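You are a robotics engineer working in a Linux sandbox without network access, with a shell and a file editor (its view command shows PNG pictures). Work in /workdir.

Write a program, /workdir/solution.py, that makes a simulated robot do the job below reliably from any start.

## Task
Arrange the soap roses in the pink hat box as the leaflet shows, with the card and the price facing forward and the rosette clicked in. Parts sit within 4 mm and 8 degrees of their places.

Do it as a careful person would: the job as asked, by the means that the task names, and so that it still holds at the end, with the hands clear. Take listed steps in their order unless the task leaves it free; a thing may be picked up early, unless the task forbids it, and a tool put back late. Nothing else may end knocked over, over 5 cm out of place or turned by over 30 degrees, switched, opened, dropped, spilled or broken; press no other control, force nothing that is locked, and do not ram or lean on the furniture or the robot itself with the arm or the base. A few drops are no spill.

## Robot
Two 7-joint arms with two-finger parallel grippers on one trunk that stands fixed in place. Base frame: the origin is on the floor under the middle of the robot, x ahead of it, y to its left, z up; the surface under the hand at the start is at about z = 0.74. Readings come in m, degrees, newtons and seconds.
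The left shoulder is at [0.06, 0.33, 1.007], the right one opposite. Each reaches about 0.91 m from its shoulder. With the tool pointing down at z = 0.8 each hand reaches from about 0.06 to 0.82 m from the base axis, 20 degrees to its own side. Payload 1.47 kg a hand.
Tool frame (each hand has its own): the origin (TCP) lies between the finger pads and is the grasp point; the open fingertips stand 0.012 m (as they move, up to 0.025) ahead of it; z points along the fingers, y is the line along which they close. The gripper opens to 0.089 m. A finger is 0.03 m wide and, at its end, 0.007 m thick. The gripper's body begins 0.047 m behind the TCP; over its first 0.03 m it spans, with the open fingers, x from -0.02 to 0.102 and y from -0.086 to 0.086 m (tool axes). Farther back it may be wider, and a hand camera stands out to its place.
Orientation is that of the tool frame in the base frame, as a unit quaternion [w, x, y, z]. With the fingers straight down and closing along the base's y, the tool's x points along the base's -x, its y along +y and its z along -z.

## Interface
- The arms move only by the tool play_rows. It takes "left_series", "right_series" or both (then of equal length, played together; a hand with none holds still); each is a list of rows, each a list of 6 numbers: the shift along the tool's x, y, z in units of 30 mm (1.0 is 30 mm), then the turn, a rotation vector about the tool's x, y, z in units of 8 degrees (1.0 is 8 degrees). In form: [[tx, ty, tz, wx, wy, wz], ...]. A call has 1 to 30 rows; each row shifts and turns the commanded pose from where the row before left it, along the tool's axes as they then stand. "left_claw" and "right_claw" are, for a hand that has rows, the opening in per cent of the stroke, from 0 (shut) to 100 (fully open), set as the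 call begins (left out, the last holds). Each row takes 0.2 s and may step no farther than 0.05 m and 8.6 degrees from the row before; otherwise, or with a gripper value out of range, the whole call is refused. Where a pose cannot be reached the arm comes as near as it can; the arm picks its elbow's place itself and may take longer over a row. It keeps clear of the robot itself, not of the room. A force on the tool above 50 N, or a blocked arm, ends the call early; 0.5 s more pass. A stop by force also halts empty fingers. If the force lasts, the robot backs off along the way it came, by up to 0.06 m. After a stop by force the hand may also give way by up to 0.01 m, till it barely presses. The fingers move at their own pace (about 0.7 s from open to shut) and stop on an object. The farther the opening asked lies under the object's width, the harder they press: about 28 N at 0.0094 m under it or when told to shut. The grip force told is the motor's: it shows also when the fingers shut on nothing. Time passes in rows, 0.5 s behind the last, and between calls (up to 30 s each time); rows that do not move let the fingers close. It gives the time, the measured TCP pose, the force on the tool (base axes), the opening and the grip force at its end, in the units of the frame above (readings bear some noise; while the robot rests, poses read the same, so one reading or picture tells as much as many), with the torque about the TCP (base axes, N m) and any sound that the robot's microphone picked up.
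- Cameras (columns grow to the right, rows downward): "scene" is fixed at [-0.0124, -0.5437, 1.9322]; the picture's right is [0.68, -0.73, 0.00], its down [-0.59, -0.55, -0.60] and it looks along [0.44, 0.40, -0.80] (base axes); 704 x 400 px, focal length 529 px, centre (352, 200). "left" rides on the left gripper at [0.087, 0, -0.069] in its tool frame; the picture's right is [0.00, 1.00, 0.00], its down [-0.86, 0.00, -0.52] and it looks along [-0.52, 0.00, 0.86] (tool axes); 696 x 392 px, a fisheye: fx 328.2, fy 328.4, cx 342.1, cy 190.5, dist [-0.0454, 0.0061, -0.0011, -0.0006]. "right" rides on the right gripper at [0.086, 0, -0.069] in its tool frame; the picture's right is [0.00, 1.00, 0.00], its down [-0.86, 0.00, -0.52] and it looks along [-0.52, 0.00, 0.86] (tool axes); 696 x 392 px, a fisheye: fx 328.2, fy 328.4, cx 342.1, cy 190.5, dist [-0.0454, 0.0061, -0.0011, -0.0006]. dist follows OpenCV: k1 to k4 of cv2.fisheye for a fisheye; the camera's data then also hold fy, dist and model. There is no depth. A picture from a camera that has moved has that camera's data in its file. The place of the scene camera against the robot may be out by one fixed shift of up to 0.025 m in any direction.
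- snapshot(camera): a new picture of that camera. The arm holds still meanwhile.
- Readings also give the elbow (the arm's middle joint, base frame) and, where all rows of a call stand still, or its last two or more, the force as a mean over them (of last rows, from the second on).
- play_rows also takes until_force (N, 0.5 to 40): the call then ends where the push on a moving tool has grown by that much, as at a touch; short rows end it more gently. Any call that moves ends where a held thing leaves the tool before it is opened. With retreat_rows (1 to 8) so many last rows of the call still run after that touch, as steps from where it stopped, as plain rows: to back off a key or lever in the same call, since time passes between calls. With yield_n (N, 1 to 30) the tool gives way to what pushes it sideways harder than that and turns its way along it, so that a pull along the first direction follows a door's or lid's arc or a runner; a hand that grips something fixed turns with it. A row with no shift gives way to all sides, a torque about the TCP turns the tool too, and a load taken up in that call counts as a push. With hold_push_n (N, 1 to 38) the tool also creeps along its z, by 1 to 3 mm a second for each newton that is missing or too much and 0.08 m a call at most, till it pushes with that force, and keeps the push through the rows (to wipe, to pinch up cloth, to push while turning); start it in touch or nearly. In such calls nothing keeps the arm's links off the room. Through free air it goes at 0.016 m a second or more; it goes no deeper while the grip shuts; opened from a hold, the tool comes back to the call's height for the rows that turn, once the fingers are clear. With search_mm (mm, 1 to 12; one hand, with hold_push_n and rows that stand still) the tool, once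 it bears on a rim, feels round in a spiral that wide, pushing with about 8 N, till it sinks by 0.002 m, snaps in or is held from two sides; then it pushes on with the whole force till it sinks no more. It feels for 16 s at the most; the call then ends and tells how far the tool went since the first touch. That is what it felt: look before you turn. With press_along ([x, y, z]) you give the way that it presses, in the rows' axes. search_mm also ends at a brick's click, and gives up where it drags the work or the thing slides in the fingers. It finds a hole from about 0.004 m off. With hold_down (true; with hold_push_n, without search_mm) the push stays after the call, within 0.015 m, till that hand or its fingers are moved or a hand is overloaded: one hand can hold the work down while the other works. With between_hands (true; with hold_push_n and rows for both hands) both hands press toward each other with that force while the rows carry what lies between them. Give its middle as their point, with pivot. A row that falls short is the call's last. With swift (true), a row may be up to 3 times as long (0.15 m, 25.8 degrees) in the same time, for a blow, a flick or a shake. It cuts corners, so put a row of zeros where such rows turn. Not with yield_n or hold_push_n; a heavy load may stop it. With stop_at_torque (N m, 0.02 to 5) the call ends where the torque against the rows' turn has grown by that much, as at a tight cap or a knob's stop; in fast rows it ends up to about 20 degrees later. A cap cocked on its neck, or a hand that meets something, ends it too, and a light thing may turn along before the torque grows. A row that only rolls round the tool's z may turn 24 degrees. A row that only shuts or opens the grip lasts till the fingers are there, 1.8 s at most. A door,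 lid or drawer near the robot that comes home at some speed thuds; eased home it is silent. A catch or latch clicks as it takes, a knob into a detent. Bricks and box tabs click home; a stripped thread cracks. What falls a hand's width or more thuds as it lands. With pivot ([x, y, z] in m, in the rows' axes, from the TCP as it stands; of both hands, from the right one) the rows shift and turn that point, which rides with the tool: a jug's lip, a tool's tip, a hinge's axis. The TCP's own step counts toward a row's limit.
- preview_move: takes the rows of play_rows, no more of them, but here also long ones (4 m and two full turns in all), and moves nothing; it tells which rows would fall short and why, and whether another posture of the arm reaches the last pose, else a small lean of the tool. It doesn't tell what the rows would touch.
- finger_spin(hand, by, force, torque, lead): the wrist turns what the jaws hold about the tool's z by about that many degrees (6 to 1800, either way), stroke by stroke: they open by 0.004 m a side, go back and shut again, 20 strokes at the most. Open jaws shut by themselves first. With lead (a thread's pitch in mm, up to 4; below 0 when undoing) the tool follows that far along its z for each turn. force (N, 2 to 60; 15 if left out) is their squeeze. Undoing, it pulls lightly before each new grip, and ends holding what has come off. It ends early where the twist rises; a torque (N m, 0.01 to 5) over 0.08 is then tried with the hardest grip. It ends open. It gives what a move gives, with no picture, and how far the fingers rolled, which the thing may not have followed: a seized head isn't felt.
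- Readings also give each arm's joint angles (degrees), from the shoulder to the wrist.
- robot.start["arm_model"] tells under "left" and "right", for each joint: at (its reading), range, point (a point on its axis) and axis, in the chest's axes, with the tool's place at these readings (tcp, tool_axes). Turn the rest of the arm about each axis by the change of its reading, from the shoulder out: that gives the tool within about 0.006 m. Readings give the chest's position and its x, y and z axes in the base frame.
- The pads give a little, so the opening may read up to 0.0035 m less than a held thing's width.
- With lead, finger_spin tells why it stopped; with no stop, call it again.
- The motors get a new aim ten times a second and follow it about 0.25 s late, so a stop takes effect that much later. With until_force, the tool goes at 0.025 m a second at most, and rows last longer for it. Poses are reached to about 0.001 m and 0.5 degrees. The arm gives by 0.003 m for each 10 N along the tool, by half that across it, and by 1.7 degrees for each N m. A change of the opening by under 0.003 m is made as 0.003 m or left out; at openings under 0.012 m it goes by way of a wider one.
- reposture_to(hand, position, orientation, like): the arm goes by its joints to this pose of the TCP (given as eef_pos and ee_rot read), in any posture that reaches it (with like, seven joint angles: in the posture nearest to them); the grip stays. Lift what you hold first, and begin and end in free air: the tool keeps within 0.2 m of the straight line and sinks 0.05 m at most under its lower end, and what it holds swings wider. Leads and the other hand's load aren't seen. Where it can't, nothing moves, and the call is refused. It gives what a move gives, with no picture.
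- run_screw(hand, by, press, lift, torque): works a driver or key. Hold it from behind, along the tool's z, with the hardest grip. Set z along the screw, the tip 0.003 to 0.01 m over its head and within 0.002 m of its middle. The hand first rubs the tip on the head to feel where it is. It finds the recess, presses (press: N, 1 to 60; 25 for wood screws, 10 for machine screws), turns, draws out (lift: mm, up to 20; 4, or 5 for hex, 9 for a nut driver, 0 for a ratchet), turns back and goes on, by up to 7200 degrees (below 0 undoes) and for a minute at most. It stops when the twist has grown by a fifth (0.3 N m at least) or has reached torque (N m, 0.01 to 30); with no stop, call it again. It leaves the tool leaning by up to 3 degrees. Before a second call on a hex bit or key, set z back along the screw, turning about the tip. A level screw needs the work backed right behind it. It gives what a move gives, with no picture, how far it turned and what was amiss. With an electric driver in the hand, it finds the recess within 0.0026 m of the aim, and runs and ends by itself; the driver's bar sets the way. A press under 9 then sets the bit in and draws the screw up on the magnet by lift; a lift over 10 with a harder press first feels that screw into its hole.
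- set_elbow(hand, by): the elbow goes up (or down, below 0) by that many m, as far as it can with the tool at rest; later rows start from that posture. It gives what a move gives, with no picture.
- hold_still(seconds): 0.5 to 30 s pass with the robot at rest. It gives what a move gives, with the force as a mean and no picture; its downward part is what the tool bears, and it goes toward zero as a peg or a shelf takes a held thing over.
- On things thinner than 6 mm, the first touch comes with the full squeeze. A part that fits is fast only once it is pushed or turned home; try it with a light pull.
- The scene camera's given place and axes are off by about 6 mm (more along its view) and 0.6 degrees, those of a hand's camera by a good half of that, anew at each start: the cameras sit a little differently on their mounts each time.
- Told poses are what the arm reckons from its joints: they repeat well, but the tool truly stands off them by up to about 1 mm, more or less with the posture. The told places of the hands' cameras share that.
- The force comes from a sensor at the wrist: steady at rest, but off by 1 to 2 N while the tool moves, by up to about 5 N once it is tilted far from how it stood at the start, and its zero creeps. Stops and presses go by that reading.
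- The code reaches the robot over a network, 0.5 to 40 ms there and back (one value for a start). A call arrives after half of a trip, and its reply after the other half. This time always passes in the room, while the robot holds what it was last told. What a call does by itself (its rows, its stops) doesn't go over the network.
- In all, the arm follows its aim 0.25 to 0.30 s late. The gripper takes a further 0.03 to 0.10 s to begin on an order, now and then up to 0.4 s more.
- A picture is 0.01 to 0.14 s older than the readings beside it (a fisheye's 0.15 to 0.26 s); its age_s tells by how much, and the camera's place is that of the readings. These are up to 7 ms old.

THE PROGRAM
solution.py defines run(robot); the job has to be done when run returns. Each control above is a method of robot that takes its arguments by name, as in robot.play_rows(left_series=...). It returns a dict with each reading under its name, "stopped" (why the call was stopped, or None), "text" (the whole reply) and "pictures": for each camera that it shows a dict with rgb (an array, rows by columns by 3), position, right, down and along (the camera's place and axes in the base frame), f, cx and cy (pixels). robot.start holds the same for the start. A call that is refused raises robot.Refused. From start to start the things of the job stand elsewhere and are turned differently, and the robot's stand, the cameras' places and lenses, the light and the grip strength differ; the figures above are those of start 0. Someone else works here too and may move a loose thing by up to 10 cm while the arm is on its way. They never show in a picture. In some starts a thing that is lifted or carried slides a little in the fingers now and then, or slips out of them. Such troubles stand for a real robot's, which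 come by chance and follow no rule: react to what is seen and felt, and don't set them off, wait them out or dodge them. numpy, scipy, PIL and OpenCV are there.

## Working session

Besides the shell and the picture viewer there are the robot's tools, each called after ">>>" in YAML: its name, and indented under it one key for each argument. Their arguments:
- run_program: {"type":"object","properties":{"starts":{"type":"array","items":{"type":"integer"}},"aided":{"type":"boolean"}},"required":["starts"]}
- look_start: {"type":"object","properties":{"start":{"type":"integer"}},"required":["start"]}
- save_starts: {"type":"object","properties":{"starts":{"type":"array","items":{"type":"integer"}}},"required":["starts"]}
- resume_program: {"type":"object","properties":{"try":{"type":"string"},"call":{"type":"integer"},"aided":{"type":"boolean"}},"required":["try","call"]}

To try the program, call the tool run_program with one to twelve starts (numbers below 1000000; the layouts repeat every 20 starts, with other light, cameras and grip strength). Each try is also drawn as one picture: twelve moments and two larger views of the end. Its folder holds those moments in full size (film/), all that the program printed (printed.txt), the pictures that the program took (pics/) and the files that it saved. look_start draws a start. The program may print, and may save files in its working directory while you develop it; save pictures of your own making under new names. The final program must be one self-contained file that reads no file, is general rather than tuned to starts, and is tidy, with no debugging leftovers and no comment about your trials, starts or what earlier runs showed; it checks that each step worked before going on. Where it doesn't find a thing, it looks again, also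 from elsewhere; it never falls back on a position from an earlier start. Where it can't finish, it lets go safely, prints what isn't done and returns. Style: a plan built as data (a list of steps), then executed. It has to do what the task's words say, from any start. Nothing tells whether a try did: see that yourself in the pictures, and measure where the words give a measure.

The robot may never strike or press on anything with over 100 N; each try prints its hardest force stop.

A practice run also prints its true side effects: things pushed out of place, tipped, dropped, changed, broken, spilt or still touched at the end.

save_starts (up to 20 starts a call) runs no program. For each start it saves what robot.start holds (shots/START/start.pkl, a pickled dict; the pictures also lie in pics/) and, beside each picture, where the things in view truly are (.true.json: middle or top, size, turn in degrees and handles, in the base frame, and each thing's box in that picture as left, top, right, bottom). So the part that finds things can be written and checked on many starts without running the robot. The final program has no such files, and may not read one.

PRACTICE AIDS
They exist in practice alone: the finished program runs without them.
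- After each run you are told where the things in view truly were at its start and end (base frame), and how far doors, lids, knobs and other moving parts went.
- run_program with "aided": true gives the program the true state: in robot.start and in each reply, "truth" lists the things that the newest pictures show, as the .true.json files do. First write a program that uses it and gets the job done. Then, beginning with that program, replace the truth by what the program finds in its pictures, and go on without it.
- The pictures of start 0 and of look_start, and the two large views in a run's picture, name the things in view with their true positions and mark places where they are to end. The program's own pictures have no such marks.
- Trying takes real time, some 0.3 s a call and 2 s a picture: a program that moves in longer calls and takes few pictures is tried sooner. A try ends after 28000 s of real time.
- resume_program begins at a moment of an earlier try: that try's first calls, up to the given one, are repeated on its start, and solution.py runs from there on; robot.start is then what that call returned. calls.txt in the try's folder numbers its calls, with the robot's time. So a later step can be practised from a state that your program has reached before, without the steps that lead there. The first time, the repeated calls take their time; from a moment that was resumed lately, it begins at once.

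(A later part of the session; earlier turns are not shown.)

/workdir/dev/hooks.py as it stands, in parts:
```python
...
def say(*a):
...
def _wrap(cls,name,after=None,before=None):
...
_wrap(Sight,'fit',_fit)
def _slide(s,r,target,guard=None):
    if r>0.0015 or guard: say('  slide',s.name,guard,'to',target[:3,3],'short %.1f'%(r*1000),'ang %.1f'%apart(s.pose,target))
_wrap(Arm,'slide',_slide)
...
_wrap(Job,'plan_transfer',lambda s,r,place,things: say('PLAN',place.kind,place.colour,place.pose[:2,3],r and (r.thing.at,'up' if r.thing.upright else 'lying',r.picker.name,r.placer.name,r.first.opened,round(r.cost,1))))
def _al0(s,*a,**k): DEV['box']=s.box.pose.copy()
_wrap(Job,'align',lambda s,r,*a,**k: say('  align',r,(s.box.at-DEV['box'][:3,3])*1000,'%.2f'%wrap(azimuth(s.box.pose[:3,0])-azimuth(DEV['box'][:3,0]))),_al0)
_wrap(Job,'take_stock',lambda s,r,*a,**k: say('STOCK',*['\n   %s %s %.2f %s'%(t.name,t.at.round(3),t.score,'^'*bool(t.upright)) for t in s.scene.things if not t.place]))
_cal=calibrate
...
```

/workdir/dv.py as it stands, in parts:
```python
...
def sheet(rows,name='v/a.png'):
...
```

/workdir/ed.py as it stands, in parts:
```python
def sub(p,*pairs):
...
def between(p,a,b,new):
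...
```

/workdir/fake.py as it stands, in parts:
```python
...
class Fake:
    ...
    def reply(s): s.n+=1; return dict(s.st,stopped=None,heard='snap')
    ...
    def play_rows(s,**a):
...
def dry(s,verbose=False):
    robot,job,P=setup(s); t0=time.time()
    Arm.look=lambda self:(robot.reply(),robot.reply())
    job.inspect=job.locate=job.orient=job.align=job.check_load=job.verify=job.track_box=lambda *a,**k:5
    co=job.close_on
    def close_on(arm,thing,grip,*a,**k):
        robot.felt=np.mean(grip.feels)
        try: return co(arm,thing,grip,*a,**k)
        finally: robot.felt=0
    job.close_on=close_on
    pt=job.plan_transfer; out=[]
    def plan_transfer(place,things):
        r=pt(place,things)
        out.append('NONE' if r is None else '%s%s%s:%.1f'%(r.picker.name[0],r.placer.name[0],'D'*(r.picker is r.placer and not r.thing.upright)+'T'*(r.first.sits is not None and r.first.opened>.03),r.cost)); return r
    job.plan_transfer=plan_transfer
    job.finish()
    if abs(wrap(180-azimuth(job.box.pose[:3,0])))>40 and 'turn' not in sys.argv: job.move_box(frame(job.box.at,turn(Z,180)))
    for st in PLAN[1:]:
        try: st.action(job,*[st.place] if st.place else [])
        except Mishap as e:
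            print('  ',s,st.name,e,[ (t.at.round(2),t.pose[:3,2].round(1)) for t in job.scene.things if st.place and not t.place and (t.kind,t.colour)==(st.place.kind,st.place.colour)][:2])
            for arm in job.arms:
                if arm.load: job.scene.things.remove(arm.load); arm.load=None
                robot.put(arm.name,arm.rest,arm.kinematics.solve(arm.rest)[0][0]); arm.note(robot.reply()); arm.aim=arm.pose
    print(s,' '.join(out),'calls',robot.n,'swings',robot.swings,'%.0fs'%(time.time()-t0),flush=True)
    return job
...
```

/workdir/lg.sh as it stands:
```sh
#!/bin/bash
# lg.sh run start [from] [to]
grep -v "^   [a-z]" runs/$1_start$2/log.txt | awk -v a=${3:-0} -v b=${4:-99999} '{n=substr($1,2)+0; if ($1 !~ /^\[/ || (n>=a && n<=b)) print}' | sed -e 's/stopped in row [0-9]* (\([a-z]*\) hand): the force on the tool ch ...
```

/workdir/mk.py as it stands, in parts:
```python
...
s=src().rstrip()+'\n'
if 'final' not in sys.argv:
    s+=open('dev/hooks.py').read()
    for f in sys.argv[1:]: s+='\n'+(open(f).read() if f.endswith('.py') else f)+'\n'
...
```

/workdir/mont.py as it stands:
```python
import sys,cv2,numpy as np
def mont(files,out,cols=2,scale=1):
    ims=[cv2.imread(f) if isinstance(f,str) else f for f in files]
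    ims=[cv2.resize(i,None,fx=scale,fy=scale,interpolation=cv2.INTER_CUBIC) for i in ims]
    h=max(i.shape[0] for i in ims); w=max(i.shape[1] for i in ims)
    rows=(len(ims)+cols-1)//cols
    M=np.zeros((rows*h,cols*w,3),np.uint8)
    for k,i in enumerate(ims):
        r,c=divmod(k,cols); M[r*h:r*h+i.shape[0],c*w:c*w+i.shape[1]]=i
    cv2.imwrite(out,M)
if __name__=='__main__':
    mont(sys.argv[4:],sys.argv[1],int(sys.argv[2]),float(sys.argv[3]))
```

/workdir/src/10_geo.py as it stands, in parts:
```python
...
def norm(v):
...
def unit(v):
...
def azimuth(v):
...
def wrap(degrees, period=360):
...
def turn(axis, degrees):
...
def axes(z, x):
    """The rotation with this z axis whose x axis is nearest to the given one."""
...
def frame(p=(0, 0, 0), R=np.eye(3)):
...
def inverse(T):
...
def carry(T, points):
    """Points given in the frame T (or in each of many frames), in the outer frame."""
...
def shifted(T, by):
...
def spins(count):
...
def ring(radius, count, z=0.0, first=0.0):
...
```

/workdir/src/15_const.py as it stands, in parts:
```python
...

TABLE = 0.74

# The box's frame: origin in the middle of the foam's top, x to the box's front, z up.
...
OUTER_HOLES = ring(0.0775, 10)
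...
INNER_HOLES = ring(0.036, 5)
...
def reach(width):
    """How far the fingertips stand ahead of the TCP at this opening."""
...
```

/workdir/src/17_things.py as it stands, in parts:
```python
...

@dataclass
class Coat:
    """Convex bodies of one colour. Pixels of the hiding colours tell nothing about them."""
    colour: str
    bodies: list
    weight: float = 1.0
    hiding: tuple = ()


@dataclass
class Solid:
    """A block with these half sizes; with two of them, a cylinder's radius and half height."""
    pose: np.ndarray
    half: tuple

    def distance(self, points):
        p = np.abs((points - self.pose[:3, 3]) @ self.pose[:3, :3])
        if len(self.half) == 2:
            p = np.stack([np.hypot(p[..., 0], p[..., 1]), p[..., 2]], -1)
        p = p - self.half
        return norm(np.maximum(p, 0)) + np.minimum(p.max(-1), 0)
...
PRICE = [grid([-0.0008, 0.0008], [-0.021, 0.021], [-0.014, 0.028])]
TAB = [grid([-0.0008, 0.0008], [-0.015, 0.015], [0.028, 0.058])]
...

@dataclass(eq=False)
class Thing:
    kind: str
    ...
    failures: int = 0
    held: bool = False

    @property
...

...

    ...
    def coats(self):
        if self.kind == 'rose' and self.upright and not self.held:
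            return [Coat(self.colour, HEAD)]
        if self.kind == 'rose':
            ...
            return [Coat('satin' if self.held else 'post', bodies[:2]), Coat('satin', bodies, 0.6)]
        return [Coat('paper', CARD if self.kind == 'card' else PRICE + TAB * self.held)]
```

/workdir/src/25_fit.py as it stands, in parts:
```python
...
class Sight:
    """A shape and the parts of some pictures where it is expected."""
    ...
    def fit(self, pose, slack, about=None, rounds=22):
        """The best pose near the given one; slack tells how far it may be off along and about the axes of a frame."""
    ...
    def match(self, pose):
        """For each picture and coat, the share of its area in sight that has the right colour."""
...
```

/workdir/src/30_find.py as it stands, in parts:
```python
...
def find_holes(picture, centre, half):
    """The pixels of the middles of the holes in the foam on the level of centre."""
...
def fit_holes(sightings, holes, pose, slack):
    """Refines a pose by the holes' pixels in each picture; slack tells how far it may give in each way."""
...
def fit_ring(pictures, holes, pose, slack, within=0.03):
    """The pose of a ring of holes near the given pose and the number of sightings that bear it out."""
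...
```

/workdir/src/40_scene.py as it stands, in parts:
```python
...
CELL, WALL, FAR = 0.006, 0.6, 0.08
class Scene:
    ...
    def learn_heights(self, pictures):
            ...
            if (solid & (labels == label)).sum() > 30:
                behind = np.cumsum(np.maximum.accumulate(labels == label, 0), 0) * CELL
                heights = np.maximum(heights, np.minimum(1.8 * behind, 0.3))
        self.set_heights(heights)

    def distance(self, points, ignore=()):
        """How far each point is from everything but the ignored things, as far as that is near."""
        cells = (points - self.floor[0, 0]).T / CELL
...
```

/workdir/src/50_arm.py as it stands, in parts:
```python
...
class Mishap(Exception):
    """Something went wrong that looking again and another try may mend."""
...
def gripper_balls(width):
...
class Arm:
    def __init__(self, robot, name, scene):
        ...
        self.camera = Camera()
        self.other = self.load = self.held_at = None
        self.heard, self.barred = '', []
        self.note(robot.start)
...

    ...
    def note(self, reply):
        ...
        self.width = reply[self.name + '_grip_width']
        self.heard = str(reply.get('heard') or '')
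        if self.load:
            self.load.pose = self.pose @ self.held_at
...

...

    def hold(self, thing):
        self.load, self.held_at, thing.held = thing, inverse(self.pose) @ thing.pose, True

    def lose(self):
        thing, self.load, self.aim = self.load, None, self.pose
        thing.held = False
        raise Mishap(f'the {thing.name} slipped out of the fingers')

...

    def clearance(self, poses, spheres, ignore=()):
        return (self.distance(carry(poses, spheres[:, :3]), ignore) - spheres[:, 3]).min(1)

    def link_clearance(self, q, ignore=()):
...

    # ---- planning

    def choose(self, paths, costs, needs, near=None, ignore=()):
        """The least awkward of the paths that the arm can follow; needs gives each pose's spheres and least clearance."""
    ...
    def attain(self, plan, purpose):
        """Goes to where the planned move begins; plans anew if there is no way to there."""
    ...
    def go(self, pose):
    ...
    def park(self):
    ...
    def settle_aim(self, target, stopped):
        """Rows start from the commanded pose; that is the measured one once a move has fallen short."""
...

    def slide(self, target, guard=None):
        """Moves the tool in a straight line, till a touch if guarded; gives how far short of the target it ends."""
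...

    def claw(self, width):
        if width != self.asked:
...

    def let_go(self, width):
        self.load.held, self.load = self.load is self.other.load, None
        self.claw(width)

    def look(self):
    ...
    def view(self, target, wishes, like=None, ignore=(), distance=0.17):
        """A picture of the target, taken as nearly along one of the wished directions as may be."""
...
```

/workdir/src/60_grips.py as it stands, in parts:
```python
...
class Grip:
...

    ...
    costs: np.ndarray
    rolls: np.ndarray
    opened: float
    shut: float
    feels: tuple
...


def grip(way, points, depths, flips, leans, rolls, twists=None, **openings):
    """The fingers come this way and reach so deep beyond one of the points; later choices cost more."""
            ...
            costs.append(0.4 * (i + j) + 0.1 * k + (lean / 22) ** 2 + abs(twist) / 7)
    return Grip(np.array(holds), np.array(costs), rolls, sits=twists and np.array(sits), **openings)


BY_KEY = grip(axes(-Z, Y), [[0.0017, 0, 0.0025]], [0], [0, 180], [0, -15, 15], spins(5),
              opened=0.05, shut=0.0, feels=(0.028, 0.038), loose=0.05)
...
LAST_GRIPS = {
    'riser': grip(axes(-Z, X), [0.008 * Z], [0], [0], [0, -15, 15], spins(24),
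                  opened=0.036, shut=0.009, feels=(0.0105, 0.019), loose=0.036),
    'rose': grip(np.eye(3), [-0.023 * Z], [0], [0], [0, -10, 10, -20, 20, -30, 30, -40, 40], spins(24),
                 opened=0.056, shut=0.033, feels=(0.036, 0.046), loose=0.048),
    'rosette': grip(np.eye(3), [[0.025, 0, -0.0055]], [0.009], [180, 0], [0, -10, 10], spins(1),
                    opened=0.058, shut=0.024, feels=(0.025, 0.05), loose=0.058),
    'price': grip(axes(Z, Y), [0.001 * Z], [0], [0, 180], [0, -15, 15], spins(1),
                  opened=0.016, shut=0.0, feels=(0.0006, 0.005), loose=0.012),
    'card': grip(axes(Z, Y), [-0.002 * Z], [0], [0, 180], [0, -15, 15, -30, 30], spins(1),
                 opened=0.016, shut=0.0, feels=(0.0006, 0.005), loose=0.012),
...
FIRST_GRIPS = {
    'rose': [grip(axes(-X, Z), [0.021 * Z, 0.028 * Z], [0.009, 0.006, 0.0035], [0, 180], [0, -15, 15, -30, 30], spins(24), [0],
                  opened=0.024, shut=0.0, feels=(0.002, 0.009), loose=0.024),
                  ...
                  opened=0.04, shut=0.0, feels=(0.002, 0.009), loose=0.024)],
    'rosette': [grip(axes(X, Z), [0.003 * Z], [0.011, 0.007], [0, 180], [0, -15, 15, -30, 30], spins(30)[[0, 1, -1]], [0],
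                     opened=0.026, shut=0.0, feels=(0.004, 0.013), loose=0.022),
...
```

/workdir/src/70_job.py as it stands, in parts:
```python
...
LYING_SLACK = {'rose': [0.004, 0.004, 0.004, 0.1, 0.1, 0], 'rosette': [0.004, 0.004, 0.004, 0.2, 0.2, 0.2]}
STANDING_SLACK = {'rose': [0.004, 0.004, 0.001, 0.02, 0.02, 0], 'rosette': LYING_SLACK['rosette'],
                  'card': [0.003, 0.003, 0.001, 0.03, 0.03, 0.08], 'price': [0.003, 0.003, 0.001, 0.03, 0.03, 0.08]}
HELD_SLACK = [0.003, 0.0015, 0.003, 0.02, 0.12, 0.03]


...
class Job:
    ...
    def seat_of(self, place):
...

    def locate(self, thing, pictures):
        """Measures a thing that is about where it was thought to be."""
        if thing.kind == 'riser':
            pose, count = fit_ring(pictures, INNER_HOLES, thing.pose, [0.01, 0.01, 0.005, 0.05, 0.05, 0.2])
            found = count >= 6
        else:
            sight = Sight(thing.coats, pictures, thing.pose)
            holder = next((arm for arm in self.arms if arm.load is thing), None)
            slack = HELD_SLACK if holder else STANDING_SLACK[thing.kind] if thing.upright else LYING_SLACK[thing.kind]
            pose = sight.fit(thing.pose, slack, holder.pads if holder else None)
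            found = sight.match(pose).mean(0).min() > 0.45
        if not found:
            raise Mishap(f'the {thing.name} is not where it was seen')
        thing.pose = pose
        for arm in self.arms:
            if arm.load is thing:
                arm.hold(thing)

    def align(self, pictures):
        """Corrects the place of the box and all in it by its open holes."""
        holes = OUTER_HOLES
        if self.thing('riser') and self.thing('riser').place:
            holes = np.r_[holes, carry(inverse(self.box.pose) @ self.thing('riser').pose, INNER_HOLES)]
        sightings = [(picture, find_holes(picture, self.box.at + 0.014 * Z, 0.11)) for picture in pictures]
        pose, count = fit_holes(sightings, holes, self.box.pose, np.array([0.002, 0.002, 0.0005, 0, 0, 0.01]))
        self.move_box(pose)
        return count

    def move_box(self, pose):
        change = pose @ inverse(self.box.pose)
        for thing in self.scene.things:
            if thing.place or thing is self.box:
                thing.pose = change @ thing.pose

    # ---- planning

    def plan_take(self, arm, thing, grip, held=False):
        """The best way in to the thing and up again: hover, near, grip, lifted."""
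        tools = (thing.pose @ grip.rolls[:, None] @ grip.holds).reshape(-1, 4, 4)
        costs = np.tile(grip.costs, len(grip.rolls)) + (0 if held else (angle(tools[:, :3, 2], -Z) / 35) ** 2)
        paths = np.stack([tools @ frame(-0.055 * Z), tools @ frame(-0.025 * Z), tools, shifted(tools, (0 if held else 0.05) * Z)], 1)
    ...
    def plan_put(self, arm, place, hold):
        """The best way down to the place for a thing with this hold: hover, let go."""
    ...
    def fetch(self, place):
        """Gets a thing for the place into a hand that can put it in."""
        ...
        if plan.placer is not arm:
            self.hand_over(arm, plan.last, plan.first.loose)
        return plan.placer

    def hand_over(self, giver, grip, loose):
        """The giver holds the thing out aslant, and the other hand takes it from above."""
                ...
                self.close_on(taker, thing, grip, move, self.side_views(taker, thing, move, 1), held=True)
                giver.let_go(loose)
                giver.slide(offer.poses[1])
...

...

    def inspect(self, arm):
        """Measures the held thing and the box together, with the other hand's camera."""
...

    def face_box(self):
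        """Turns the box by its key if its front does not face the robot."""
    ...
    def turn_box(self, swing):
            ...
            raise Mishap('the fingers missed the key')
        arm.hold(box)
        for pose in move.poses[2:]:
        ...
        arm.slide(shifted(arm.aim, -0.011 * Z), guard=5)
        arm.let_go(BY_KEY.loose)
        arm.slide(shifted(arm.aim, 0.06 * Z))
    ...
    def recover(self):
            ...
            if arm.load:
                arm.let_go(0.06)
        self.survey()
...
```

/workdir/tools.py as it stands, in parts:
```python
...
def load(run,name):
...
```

View /workdir/v/a.png

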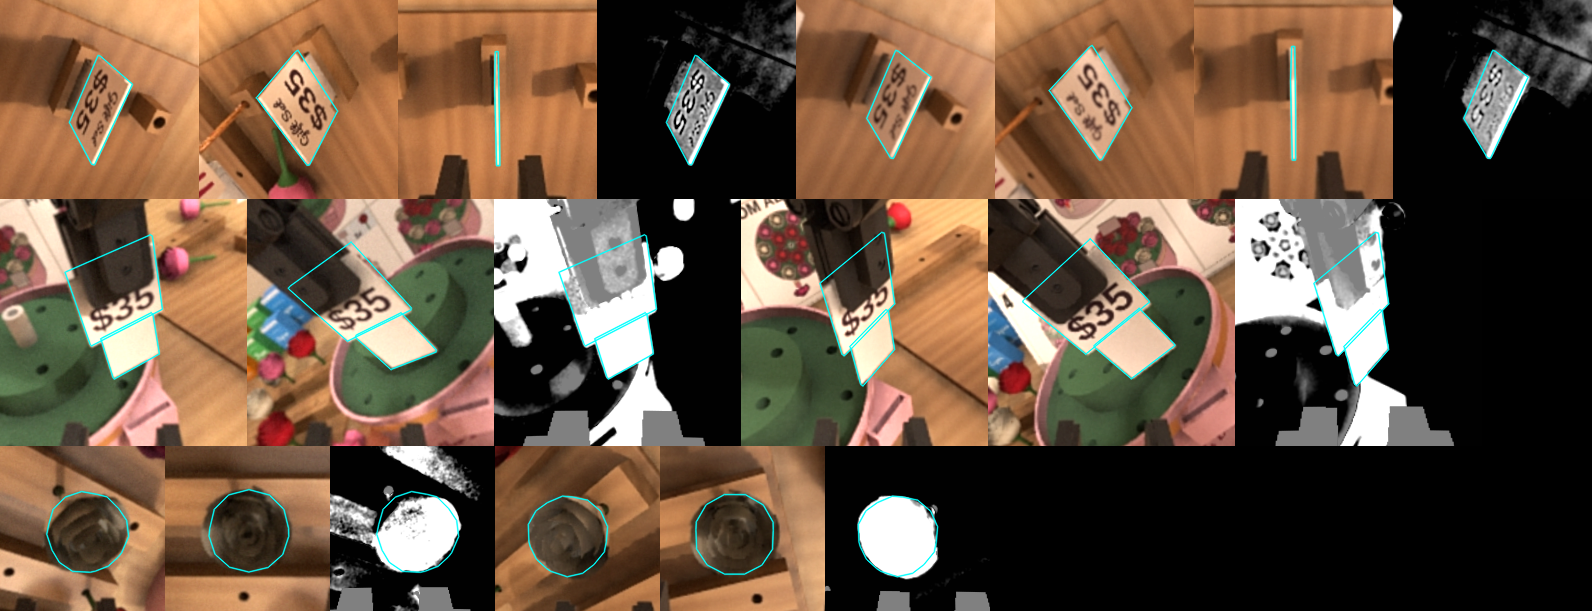

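>>> run_program:
  starts: [41,43]
  aided: true

```text
start 41: the program ran to its end; ended at 261 s after 197 calls; force stops 0; side effects: none; picture: runs/019_start41/film.png
truly, at the start (base frame, m): pink hat box middle [0.604, 0.021, 0.781], turned -100.0 degrees; green foam riser middle [0.58, -0.187, 0.777], turned -90.0 degrees; pink soap rose middle [0.667, -0.217, 0.761], turned 167.0 degrees; cream soap rose middle [0.404, 0.026, 0.759], turned -28.0 degrees; pink soap rose middle [0.699, 0.274, 0.789], turned -90.0 degrees; cream soap rose middle [0.361, 0.423, 0.759], turned -52.0 degrees; pink soap rose middle [0.5, 0.208, 0.789], turned -90.0 degrees; cream soap rose middle [0.632, 0.274, 0.789], turned -90.0 degrees; pink soap rose middle [0.364, 0.163, 0.759], turned -161.0 degrees; cream soap rose middle [0.371, 0.269, 0.759], turned 3.0 degrees; pink soap rose middle [0.759, -0.348, 0.759], turned 135.0 degrees; cream soap rose middle [0.792, 0.409, 0.759], turned -24.0 degrees; red soap rose middle [0.49, 0.471, 0.759], turned 124.0 degrees; red soap rose middle [0.565, 0.341, 0.789], turned -90.0 degrees; red soap rose middle [0.566, 0.208, 0.789], turned -90.0 degrees; red soap rose middle [0.701, 0.208, 0.789], turned -90.0 degrees
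truly, at the end (base frame, m): pink hat box middle [0.606, 0.021, 0.781], turned -101.0 degrees; green foam riser middle [0.613, 0.02, 0.839], turned -101.0 degrees; pink soap rose middle [0.667, -0.217, 0.761], turned 167.0 degrees; cream soap rose middle [0.404, 0.026, 0.759], turned -28.0 degrees; pink soap rose middle [0.699, 0.274, 0.789], turned -90.0 degrees; cream soap rose middle [0.361, 0.423, 0.759], turned -52.0 degrees; pink soap rose middle [0.5, 0.208, 0.789], turned -90.0 degrees; cream soap rose middle [0.632, 0.274, 0.789], turned -90.0 degrees; pink soap rose middle [0.364, 0.163, 0.759], turned -161.0 degrees; cream soap rose middle [0.371, 0.269, 0.759], turned 3.0 degrees; pink soap rose middle [0.759, -0.348, 0.759], turned 135.0 degrees; cream soap rose middle [0.792, 0.409, 0.759], turned -24.0 degrees; red soap rose middle [0.49, 0.471, 0.759], turned 124.0 degrees; red soap rose middle [0.565, 0.341, 0.789], turned -90.0 degrees; red soap rose middle [0.566, 0.208, 0.789], turned -90.0 degrees; red soap rose middle [0.701, 0.208, 0.789], turned -90.0 degrees
158 rosette in its socket: the rosette does not click in
197 rosette in its socket: it is not in sight
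197 not done: rosette in its socket
197 end: sim 261 s, real 342 s, of it robot 324 s

start 43: the program ran to its end; ended at 506 s after 385 calls; force stops 0; side effects: soap rose pink is still touched; picture: runs/019_start43/film.png
truly, at the start (base frame, m): pink hat box middle [0.63, 0.039, 0.781], turned -79.0 degrees; green foam riser middle [0.568, -0.173, 0.777], turned -90.0 degrees; pink soap rose middle [0.553, -0.37, 0.759], turned -38.0 degrees; cream soap rose middle [0.499, 0.275, 0.789], turned -90.0 degrees; pink soap rose middle [0.699, 0.274, 0.789], turned -90.0 degrees; cream soap rose middle [0.374, 0.376, 0.759], turned 117.0 degrees; pink soap rose middle [0.379, 0.15, 0.759], turned -86.0 degrees; cream soap rose middle [0.791, 0.387, 0.759], turned 81.0 degrees; pink soap rose middle [0.639, 0.466, 0.759], turned 102.0 degrees; cream soap rose middle [0.632, 0.207, 0.789], turned -90.0 degrees; pink soap rose middle [0.443, -0.389, 0.759], turned -54.0 degrees; cream soap rose middle [0.633, 0.342, 0.789], turned -90.0 degrees; red soap rose middle [0.566, 0.275, 0.789], turned -90.0 degrees; red soap rose middle [0.508, 0.422, 0.759], turned 81.0 degrees; red soap rose middle [0.415, 0.015, 0.759], turned 55.0 degrees; red soap rose middle [0.701, 0.208, 0.789], turned -90.0 degrees
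truly, at the end (base frame, m): pink hat box middle [0.626, 0.041, 0.781], turned -76.0 degrees; green foam riser middle [0.633, 0.042, 0.839], turned -76.0 degrees; pink soap rose middle [0.553, -0.37, 0.759], turned -38.0 degrees; cream soap rose middle [0.708, 0.061, 0.827], turned -42.0 degrees; pink soap rose middle [0.68, 0.102, 0.827], turned -104.0 degrees; cream soap rose middle [0.374, 0.376, 0.759], turned 117.0 degrees; pink soap rose middle [0.371, -0.1, 0.941], turned -11.0 degrees; cream soap rose middle [0.791, 0.387, 0.759], turned 81.0 degrees; pink soap rose middle [0.639, 0.466, 0.759], turned 102.0 degrees; cream soap rose middle [0.725, 0.146, 0.753], turned 130.0 degrees; pink soap rose middle [0.443, -0.389, 0.759], turned -54.0 degrees; cream soap rose middle [0.633, 0.341, 0.789], turned -90.0 degrees; red soap rose middle [0.566, 0.275, 0.789], turned -90.0 degrees; red soap rose middle [0.508, 0.422, 0.759], turned 81.0 degrees; red soap rose middle [0.415, 0.015, 0.759], turned 55.0 degrees; red soap rose middle [0.7, 0.207, 0.789], turned -90.0 degrees
222 cream rose in outer hole 5: the cream rose does not go in
324 pink rose in outer hole 4: the pink rose is not where it was seen
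385 pink rose in outer hole 4: the pink rose is not where it was seen
385 not done: pink rose in outer hole 4
385 end: sim 506 s, real 661 s, of it robot 624 s
```

```bash
cd /workdir && ./lg.sh 019 41 139 160; ./lg.sh 019 43 150 400 | grep -v "slide [a-z]* 5 to"; python - <<'E'
from dv import *
r=lambda f:[cv2.imread(g) for g in sorted(glob.glob('runs/019_start'+f))]
sheet([r('43/fit_020*.jpg')+r('43/fit_032*.jpg'),r('43/fit_031*.jpg')+r('43/fit_038*.jpg')])
E
```

```text
[144 199s 258r] align 15 [-0.6121 -1.5174 1.3297] -0.57
[144 199s 258r] fit fit_0144_3.jpg satin at [0.5142 0.0741 0.8935] moved [-0.2 -2.3 -0.5] [ 0.7 -2.4 -0.2] match [[0.86, 0.67], [0.85, 0.67]] true-est green foam riser [ 96.8 -54.1 -54.5]
[145 202s 262r] slide right 5 to [0.4894 0.0829 0.8691] short 0.2 ang 0.4
[146 203s 264r] stop: play_rows touch None [0.6, -0.5, -0.9] [-0.2, -0.3, -0.6]
[146 203s 264r] slide right 7 to [0.4894 0.0829 0.8481] short 8.2 ang 0.2
[147 204s 266r] slide right 5 to [0.4914 0.0829 0.8691] short 0.8 ang 0.2
[148 206s 268r] stop: play_rows touch None [0.5, -0.3, -0.7] [0.4, 0.1, 0.3]
[148 206s 268r] slide right 7 to [0.4914 0.0829 0.8481] short 8.0 ang 0.2
[149 207s 269r] stop: play_rows None thud [0.5, -0.4, -0.8] [0.0, 0.2, 0.4]
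[153 213s 277r] stop: play_rows touch None [0.5, -0.3, -0.6] [0.1, 0.2, 2.2]
[153 213s 277r] slide right 8 to [0.5149 0.0765 0.841 ] short 5.7 ang 0.2
[154 214s 279r] slide right 14 to [0.5149 0.0765 0.841 ] short 5.0 ang 0.5
[155 215s 281r] slide right 22 to [0.5149 0.0765 0.841 ] short 4.9 ang 0.5
[156 215s 283r] slide right 30 to [0.5149 0.0765 0.841 ] short 4.8 ang 0.5
[157 216s 284r] slide right 38 to [0.5149 0.0765 0.841 ] short 4.8 ang 0.5
[158 217s 286r] !! rosette in its socket: the rosette does not click in
[150 204s 267r] align 16 [-1.4171 -1.7506 -0.2616] 0.25
[150 204s 268r] fit fit_0150_3.jpg satin at [0.5232 0.0587 0.89 ] moved [ 2.4 -0.7 2.6] [ 1.7 2.6 -1.4] match [[0.75, 0.74], [0.86, 0.66]] true-est green foam riser [113.8 -17.7 -51. ]
[152 208s 272r] slide right 7 to [0.5002 0.0525 0.8472] short 0.5 ang 0.1
[157 215s 280r] stop: play_rows touch snap [0.3, -0.3, 0.2] [1.8, 0.6, 1.0]
[157 215s 280r] slide right 8 to [0.5253 0.058 0.839 ] short 12.4 ang 0.2
[158 216s 282r] slide right None to [0.5253 0.058 0.891 ] short 1.6 ang 0.1
[158 216s 282r] PLAN price [0.1 0.0467] (([ 0.56 , -0.28 , 0.805]), 'up', 'right', 'right', 0.016, (0.9))
[168 226s 294r] fit fit_0168_4.jpg paper at [ 0.56 -0.2796 0.8048] moved [-0. 0.4 0.2] [-0.5 -2.1 0.4] match [[0.67, 0.95, 0.92]] true-est pink soap rose [ -7. -90.4 -45.8]
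[170 230s 298r] slide right 4 to [ 0.5592 -0.2798 0.8281] short 0.6 ang 0.1
[171 231s 299r] claw right 0.0 0.0015
[175 235s 306r] align 11 [-3.7466 1.3901 1.6743] 2.19
[188 254s 335r] align 14 [-1.4264 -1.6214 0.3499] 0.28
[188 254s 336r] fit fit_0188_5.jpg paper at [ 0.5438 -0.0273 0.9241] moved [ 2.4 -0.6 -2.9] [ 1.2 0.7 -1.6] match [[0.94, 0.95]] true-est green foam riser [ 88.2 68.3 -85.1]
[190 259s 344r] stop: play_rows touch None [0.4, -0.2, -0.3] [-0.1, 0.2, 1.5]
[190 259s 344r] slide right 3.5 to [ 0.5453 -0.0294 0.8713] short 4.1 ang 0.2
[192 261s 347r] PLAN rose cream [-0.0775 0. ] (([0.63 , 0.204, 0.789]), 'up', 'left', 'left', 0.056, (0.7))
[200 272s 358r] fit fit_0200_6.jpg cream at [0.6299 0.2039 0.7913] moved [-0.1 0.1 -2.3] [ 0. 0.3 -0. ] match [[0.97, 1.0]] true-est cream soap rose [ 2.1 3.1 -2.3]
[202 276s 360r] slide left 4 to [0.6256 0.205 0.8384] short 0.8 ang 0.3
[203 278s 362r] claw left 0.033 0.0393
[207 281s 368r] align 6 [ 2.3286 -0.0319 -1.312 ] 0.07
[207 281s 368r] fit fit_0207_7.jpg cream at [0.7048 0.0575 0.9294] moved [ 0.6 1. -0.1] [-1.4 0.8 0.2] match [[0.42], [0.99]] true-est cream soap rose [ 1.2 3.5 -2.4]
[209 286s 374r] stop: play_rows touch None [0.1, -0.3, 1.3] [0.3, 0.5, 0.2]
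[209 286s 374r] slide left 3.5 to [0.7024 0.0597 0.8863] short 14.5 ang 0.4
[211 288s 377r] stop: play_rows touch None [-0.4, -0.4, 1.6] [0.3, 0.4, 0.2]
[211 288s 377r] slide left 3.5 to [0.7044 0.0597 0.8863] short 14.1 ang 0.3
[213 290s 380r] stop: play_rows touch None [0.0, -0.4, 0.9] [0.2, 0.5, 0.2]
[213 290s 380r] slide left 3.5 to [0.7034 0.0614 0.8863] short 13.8 ang 0.5
[215 292s 384r] stop: play_rows touch None [0.4, -0.3, 0.7] [0.3, 0.4, 0.2]
[215 292s 384r] slide left 3.5 to [0.7014 0.0614 0.8863] short 13.3 ang 0.5
[217 294s 388r] stop: play_rows touch None [-0.1, -0.1, 0.6] [0.2, 0.5, 0.2]
[217 294s 388r] slide left 3.5 to [0.7004 0.0597 0.8863] short 12.5 ang 0.2
[219 296s 392r] stop: play_rows touch None [0.9, -0.4, 1.0] [0.0, 0.3, 0.3]
[219 296s 392r] slide left 3.5 to [0.7014 0.0579 0.8863] short 12.1 ang 0.2
[221 298s 396r] stop: play_rows touch None [0.3, -0.3, 0.0] [-0.2, 0.3, 0.2]
[221 298s 396r] slide left 3.5 to [0.7034 0.0579 0.8863] short 11.6 ang 0.3
[222 300s 398r] !! cream rose in outer hole 5: the cream rose does not go in
[263 343s 454r] STOCK 
[263 343s 455r] PLAN rose cream [-0.0775 0. ] (([0.502, 0.272, 0.789]), 'up', 'left', 'left', 0.056, (0.7))
[271 358s 472r] fit fit_0271_8.jpg cream at [0.4983 0.2722 0.7921] moved [-3.7 -0.2 -3.1] [-0.2 -0.1 -0. ] match [[0.98, 1.0]] true-est cream soap rose [ 0.7 2.8 -3.1]
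[273 362s 476r] slide left 4 to [0.4962 0.276 0.8392] short 0.6 ang 0.3
[274 363s 477r] claw left 0.033 0.0395
[279 368s 486r] align 6 [ 0.1339 0.2428 -0.5679] -0.04
[279 368s 486r] fit fit_0279_9.jpg cream at [0.7062 0.0572 0.9278] moved [-1.3 1.1 -0.3] [-1.1 -0.8 0.2] match [[0.43], [0.99]] true-est cream soap rose [-1.2 2.8 -3.8]
[281 373s 494r] stop: play_rows touch None [0.0, -0.4, -0.7] [-0.1, 0.3, 0.1]
[281 373s 494r] slide left 3.5 to [0.7025 0.0599 0.8851] short 14.6 ang 0.2
[283 375s 498r] slide left 3.5 to [0.7045 0.0599 0.8851] short 1.6 ang 0.3
[285 377s 501r] PLAN rose pink [-0.0627 -0.0456] (([0.698, 0.272, 0.789]), 'up', 'left', 'left', 0.056, (0.2))
[292 386s 510r] fit fit_0292_10.jpg pink at [0.6966 0.2707 0.7896] moved [-1.4 1.3 -0.6] [0.4 0.4 0. ] match [[0.87, 0.89]] true-est pink soap rose [ 1.4 3.3 -0.6]
[294 390s 514r] slide left 4 to [0.6963 0.2703 0.8371] short 0.7 ang 0.2
[295 391s 516r] claw left 0.033 0.04
[300 396s 522r] align 14 [-0.2267 1.3408 0.0925] 0.42
[300 396s 522r] fit fit_0300_11.jpg pink at [0.6804 0.1001 0.9269] moved [-0.6 -0.8 0.3] [ 1.6 -1.1 0. ] match [[0.38], [0.86]] true-est pink soap rose [1.6 0.9 0.1]
[302 400s 529r] slide left 3.5 to [0.6798 0.1012 0.8865] short 0.4 ang 0.2
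[304 402s 534r] PLAN rose pink [-0.0627 0.0456] (([0.3779, 0.1497, 0.759 ]), 'lying', 'right', 'left', 0.024, (1.8))
[312 414s 547r] fit fit_0312_12.jpg pink at [0.3772 0.1506 0.7596] moved [ 0.6 -1. -0.7] [-0.8 -0.1 0. ] match [[0.81, 0.87], [0.88, 0.89]] true-est pink soap rose [ 1.8 -0.6 -0.6]
[314 418s 550r] slide right 4 to [0.3982 0.1518 0.7748] short 0.7 ang 0.4
[315 419s 551r] claw right 0.0 0.0047
[324 430s 566r] fit fit_0324_13.jpg pink at [ 0.3697 -0.1024 0.9416] moved [3.3 0.7 1.6] [0.8 2.4 0.2] match [[0.28, 0.05], [0.9, 0.85]] true-est pink soap rose [ 0.3 1.4 -2.6]
[324 430s 566r] !! pink rose in outer hole 4: the pink rose is not where it was seen
[325 431s 567r] stop: play_rows None thud, thud, thud [-0.3, -0.5, 0.1] [0.0, 0.3, 0.1]
[366 473s 621r] STOCK 
[366 473s 623r] PLAN rose pink [-0.0627 0.0456] (([ 0.4388, -0.1367, 0.7532]), 'lying', 'right', 'left', 0.024, (4.1))
[373 486s 636r] fit fit_0373_14.jpg pink at [ 0.437 -0.1329 0.7548] moved [ 2.5 -1.9 3.3] [-0.5 5.8 0. ] match [[0.71, 0.69], [0.9, 0.93]] true-est pink soap rose [ 1. -0.1 1.2]
[375 490s 640r] slide right 4 to [ 0.438 -0.1091 0.7724] short 0.6 ang 0.2
[376 492s 641r] claw right 0.0 0.0047
[385 506s 661r] fit fit_0385_15.jpg pink at [ 0.3699 -0.0994 0.9422] moved [ 1.4 1.3 -1.8] [ 1.2 1.6 -0.1] match [[0.1, 0.11], [0.79, 0.88]] true-est pink soap rose [ 1.1 -0.6 -1.2]
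[385 506s 661r] !! pink rose in outer hole 4: the pink rose is not where it was seen
[385 506s 661r] !! not done: pink rose in outer hole 4
[385 506s 661r] !! end: sim 506 s, real 661 s, of it robot 624 s
```

View /workdir/v/a.png

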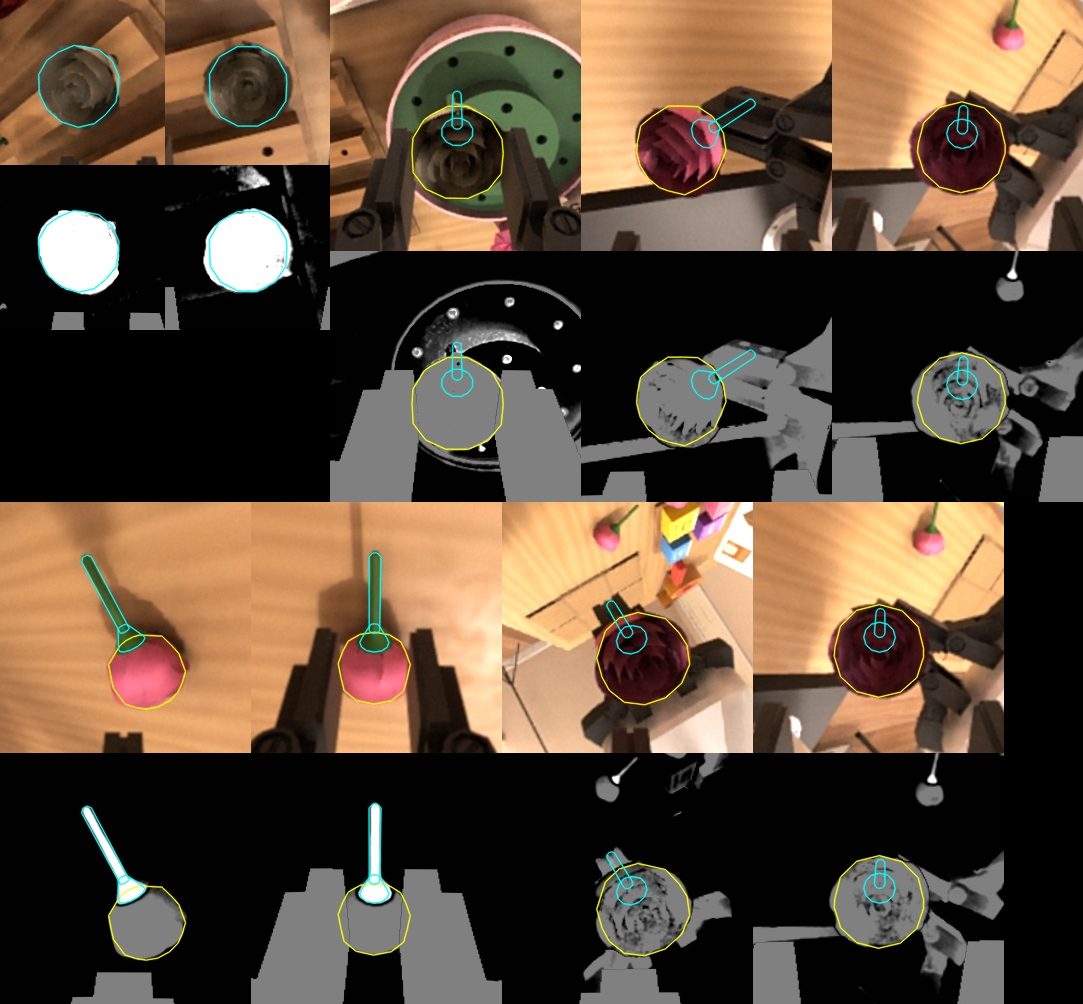

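```bash
cd /workdir
python - <<'E'
from ed import *
# ---- things
sub('src/17_things.py',"    held: bool = False\n","    held: str = ''\n",
"        if self.kind == 'rose' and self.upright and not self.held:\n","        if self.kind == 'rose' and (self.held == 'stem' or self.upright and not self.held):\n",
"PRICE + TAB * self.held)","PRICE + TAB if self.held else PRICE)")
sub('src/60_grips.py',"    rolls: np.ndarray\n    opened","    rolls: np.ndarray\n    part: str\n    opened",
"def grip(way, points,","def grip(part, way, points,","rolls, sits=twists","rolls, part, sits=twists",
"BY_KEY = grip(","BY_KEY = grip('key', ","'riser': grip(","'riser': grip('tube', ","'rose': grip(","'rose': grip('head', ","'rosette': grip(","'rosette': grip('rim', ",
"'price': grip(","'price': grip('faces', ","'card': grip(","'card': grip('faces', ","grip(axes(-X, Z)","grip('stem', axes(-X, Z)","grip(axes(X, Z)","grip('post', axes(X, Z)")
between('src/60_grips.py',"@dataclass\nclass Seating","@dataclass(eq=False)\nclass Place",'''@dataclass
class Seating:
    """Heights over its seat at which a thing hovers, meets its opening, is surely in and is let go; ways that it may be turned."""
    hover: float
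    meets: float
    inside: float
    drop: float
    turns: int


SEATINGS = {
    'riser': Seating(0.06, 0.010, 0.013, 0.006, 5),
    'rose': Seating(0.10, 0.024, 0.016, 0.011, 24),
    'rosette': Seating(0.07, 0.017, 0.007, 0.002, 1),
    'price': Seating(0.07, 0.023, 0.010, -0.002, 1),
    'card': Seating(0.10, 0.037, 0.020, -0.012, 1),
}


''')
# ---- arm
sub('src/50_arm.py',
"        self.heard = str(reply.get('heard') or '')\n","        self.heard += str(reply.get('heard') or '')\n",
"        self.other = self.load = self.held_at = None\n","        self.other = self.load = self.held_at = self.grip = None\n",
"""    def hold(self, thing):
        self.load, self.held_at, thing.held = thing, inverse(self.pose) @ thing.pose, True
""","""    def hold(self, thing, grip):
        self.load, self.grip, self.held_at, thing.held = thing, grip, inverse(self.pose) @ thing.pose, grip.part
""",
"        thing.held = False\n","        self.scene.things = [other for other in self.scene.things if other is not thing or other.kind == 'box']\n",
"""    def let_go(self, width):
        self.load.held, self.load = self.load is self.other.load, None
        self.claw(width)
""","""    def let_go(self):
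        thing, self.load = self.load, None
        if thing is not self.other.load:
            thing.held = ''
        self.claw(self.grip.loose)
""",
"""        return (self.distance(carry(poses, spheres[:, :3]), ignore) - spheres[:, 3]).min(1)
""","""        \"\"\"The room round the spheres at each pose; the gripper's bulk also stays above the wooden racks.\"\"\"
        points = carry(poses, spheres[:, :3])
        gaps = np.minimum(self.distance(points, ignore), points[..., 2] - TABLE - RACKS * (spheres[:, 2] < -0.03))
        return (gaps - spheres[:, 3]).min(1)
""")
between('src/50_arm.py',"    def slide(","    def claw(",'''    def slide(self, target, guard=None, pace=0.025):
        """Moves the tool straight, so far a row and till a touch if guarded; gives how far short of the target it ends."""
        step = inverse(self.aim) @ target
        twist = Rotation.from_matrix(step[:3, :3]).as_rotvec()
        count = min(1 + int(max(norm(step[:3, 3]) / pace, np.degrees(norm(twist)) / 7)), 30)
        shifts = Rotation.from_rotvec(np.outer(np.arange(count), -twist / count)).apply(step[:3, 3] / count)
        rows = np.c_[shifts / 0.03, np.tile(np.degrees(twist) / count / 8, (count, 1))]
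        options = {'until_force': guard} if guard else {}
        stopped = self.note(self.robot.play_rows(**{self.name + '_series': rows.tolist()}, **options))
        if guard and not stopped:
            self.aim = target
        else:
            self.settle_aim(target, stopped)
        return norm(self.pose[:3, 3] - target[:3, 3])

    def probe(self, target, guard=3.0):
        """Slides so slowly that a touch does not shift the load in the fingers."""
        return self.slide(target, guard, pace=0.001)

''')
sub('src/15_const.py',"TABLE = 0.74\n","TABLE, RACKS = 0.74, 0.034\n")
sub('src/40_scene.py',"""                behind = np.cumsum(np.maximum.accumulate(labels == label, 0), 0) * CELL
                heights = np.maximum(heights, np.minimum(1.8 * behind, 0.3))
""","""                behind = np.cumsum(np.maximum.accumulate(labels == label, 0), 0) * CELL
                heights = np.maximum(heights, np.minimum(1.8 * behind, 0.3))
                if behind.any(0).sum() * CELL > 0.3:
                    slope = 1.8 * (behind.max(1, keepdims=True) + CELL)
                    heights = np.where(behind > 0, np.minimum(heights, slope), heights)
""")
# ---- job
between('src/70_job.py',"    def locate(self","    # ---- planning",'''    def locate(self, thing, pictures):
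        """Measures a thing that is about where it was thought to be."""
        holder = next((arm for arm in self.arms if arm.load is thing), None)
        if thing.kind == 'riser':
            pose, count = fit_ring(pictures, INNER_HOLES, thing.pose, [0.01, 0.01, 0.005, 0.05, 0.05, 0.2])
            found = count >= 6
        else:
            sight = Sight(thing.coats, pictures, thing.pose)
            slack = HELD_SLACK[thing.held] if holder else STANDING_SLACK[thing.kind] if thing.upright else LYING_SLACK[thing.kind]
            pose = sight.fit(thing.pose, slack, holder.pads if holder else None)
            found = sight.match(pose).mean(0).min() > 0.45
        if not found:
            raise Mishap(f'the {thing.name} is not where it was expected')
        thing.pose = pose
        if holder:
            holder.hold(thing, holder.grip)

    def measure_box(self, pictures):
        """The box's pose by its open holes, and how many of the holes in sight bear that out and how many do not."""
        holes = OUTER_HOLES
        if self.thing('riser') and self.thing('riser').place:
            holes = np.r_[holes, carry(inverse(self.box.pose) @ self.thing('riser').pose, INNER_HOLES)]
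        sightings = [(picture, find_holes(picture, self.box.at + 0.014 * Z, 0.11)) for picture in pictures]
        pose, count = fit_holes(sightings, holes, self.box.pose, np.array([0.002, 0.002, 0.0005, 0, 0, 0.01]))
        return pose, count, sum(len(pixels) for _, pixels in sightings) - count

    def align(self, pictures):
        """Corrects the place of the box and all in it; tells whether the pictures show it there."""
        pose, agree, disagree = self.measure_box(pictures)
        if agree > disagree:
            self.move_box(pose)
        return agree > disagree

    def move_box(self, pose):
        change = pose @ inverse(self.box.pose)
        for thing in self.scene.things:
            if thing.place or thing is self.box:
                thing.pose = change @ thing.pose

''')
sub('src/70_job.py',"HELD_SLACK = [0.003, 0.0015, 0.003, 0.02, 0.12, 0.03]\n",'''# How far a held thing may be off, along and about the tool's axes, by the part that is held.
HELD_SLACK = {'stem': [0.002, 0.0015, 0.002, 0.02, 0.04, 0.02], 'post': [0.003, 0.0015, 0.003, 0.02, 0.12, 0.02],
              'head': [0.002, 0.0004, 0.002, 0.006, 0.1, 0], 'rim': [0.003, 0.0005, 0.003, 0.01, 0.1, 0.05],
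              'faces': [0.002, 0.0004, 0.002, 0.005, 0.06, 0.005]}
''',
"        arm.hold(thing)\n        return move","        arm.hold(thing, grip)\n        return move",
"self.hand_over(arm, plan.last, plan.first.loose)","self.hand_over(arm, plan.last)","def hand_over(self, giver, grip, loose):","def hand_over(self, giver, grip):","giver.let_go(loose)","giver.let_go()",
"arm.hold(box)","arm.hold(box, BY_KEY)","arm.let_go(BY_KEY.loose)","arm.let_go()")
between('src/70_job.py',"    def inspect(","    def face_box(",'''    def inspect(self, arm, place):
        """The other hand's camera measures the held thing from the side; the box's holes tie its pictures to this hand's."""
        thing, target = arm.load, carry(arm.load.pose, 0.02 * Z)
        sides = [side * unit(arm.pose[:3, 1] * [1, 1, 0]) for side in (1, -1)]
        swings = (-35, 35) if thing.kind == 'rosette' else (0,)
        pictures = [arm.other.view(target, [turn(Z, swing) @ side - 0.45 * Z for side in sides]) for swing in swings]
        arm.other.park()
        seat = self.seat_of(place)[:3, 3]
        for picture in pictures:
            pose, agree, disagree = self.measure_box([picture])
            if agree > disagree:
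                picture.told = shifted(picture.told, seat - carry(pose @ inverse(self.box.pose), seat))
        self.locate(thing, pictures)

    def feel_in(self, arm, place, option):
        """Feels for the opening round about the place and lowers the held thing into it."""
        seating = SEATINGS[place.kind]
        tool = self.seat_of(place) @ spins(seating.turns)[option] @ inverse(arm.held_at)
        for offset in np.r_[[0 * Z], ring(0.0022, 6)]:
            arm.slide(shifted(tool, offset + (seating.meets + 0.004) * Z), guard=4)
            arm.probe(shifted(tool, offset + seating.drop * Z))
            if arm.pose[2, 3] - tool[2, 3] < seating.inside:
                return True
        arm.slide(shifted(tool, seating.hover * Z))
        return False

    def seat(self, arm, place):
        """Lowers the held thing into its place and lets go."""
        thing = arm.load
        for _ in range(3):
            move = arm.attain(lambda: self.plan_put(arm, place, inverse(arm.held_at)), f'put the {thing.name} in')
            self.align([arm.look()])
            if thing.kind != 'riser':
                self.inspect(arm, place)
            arm.heard = ''
            if self.feel_in(arm, place, move.option):
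                arm.let_go()
                arm.slide(shifted(arm.aim, 0.06 * Z))
                thing.pose, thing.place = self.seat_of(place), place
                return thing
        raise Mishap(f'the {thing.name} does not go in')

    def click_in(self, arm, rosette):
        """Presses the rosette's post down with the shut fingertips till it snaps."""
        self.align([arm.look()])
        tips = rosette.pose @ frame([-0.002, 0, -0.005]) @ spins(2) @ frame(-reach(0) * Z)
        paths = np.stack([shifted(tips, 0.04 * Z), tips], 1)
        arm.claw(0.0)
        move = arm.attain(lambda: arm.choose(paths, np.zeros(2), [(gripper_balls(0), -1)] * 2), 'press the rosette')
        arm.slide(shifted(move.poses[1], 0.012 * Z), guard=4)
        for force in (8, 15, 22, 29):
            arm.probe(shifted(move.poses[1], -0.001 * force * Z), guard=force)
            if 'snap' in arm.heard or arm.pose[2, 3] < move.poses[1][2, 3] - 0.0035:
                break
        arm.slide(move.poses[0])
        if 'snap' not in arm.heard:
            raise Mishap('the rosette does not click in')

    def put(self, place):
        arm = self.fetch(place)
        thing = self.seat(arm, place)
        if thing.kind == 'rosette' and 'snap' not in arm.heard:
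            self.click_in(arm, thing)
        if thing.kind == 'riser':
            self.locate(thing, [arm.view(thing.at, [-Z + 0.4 * side * Y]) for side in (1, -1)])

''')
sub('src/70_job.py',"arm.let_go(0.06)","arm.let_go()")
sub('dev/hooks.py',"def _slide(s,r,target,guard=None):\n    if r>0.0015 or guard:","def _slide(s,r,target,guard=None,pace=1):\n    if r>0.002 or pace<.01:")
between('dev/hooks.py',"def _al0","_wrap(Job,'take_stock'","""_wrap(Job,'measure_box',lambda s,r,*a,**k: say('  box',r[1:],((r[0][:3,3]-s.box.at)*1000).round(1),'%.2f'%wrap(azimuth(r[0][:3,0])-azimuth(s.box.pose[:3,0]))))
""")
sub('fake.py',"job.inspect=job.locate=job.orient=job.align=job.check_load=","job.measure_box=lambda *a:(job.box.pose,0,0)\n    job.locate=job.orient=job.align=job.check_load=")
E
(python fake.py 30 > a.txt 2>&1 & python fake.py 23 > b.txt 2>&1; wait); cat a.txt b.txt; python mk.py "DEV['keep']=1"
```

```text
   30 rosette in its socket no hand can bring it there [(array([ 0.79, -0.21,  0.78]), array([-0.7,  0.7, -0.2]))]
   30 pink rose in outer hole 0 no hand can bring it there [(array([0.79, 0.28, 0.75]), array([ 0.4,  0.9, -0.2]))]
30 rr:0.3 NONE rr:0.6 ll:0.7 ll:0.2 rl:2.2 ll:0.2 lr:1.5 rl:1.4 rl:1.8 lr:2.7 lr:1.3 NONE ll:0.5 ll:0.6 rl:1.5 rl:1.3 lr:3.5 rr:1.1 calls 560 swings 172 50s
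23 rr:0.4 lr:4.0 rr:0.9 ll:0.8 ll:0.2 lr:2.0 ll:0.4 ll:1.0 rl:1.6 lr:1.6 lr:2.3 lr:1.9 rl:1.4 ll:0.2 ll:0.5 rl:1.3 rl:1.5 lr:3.5 rr:1.7 calls 633 swings 202 46s
1711 lines
```

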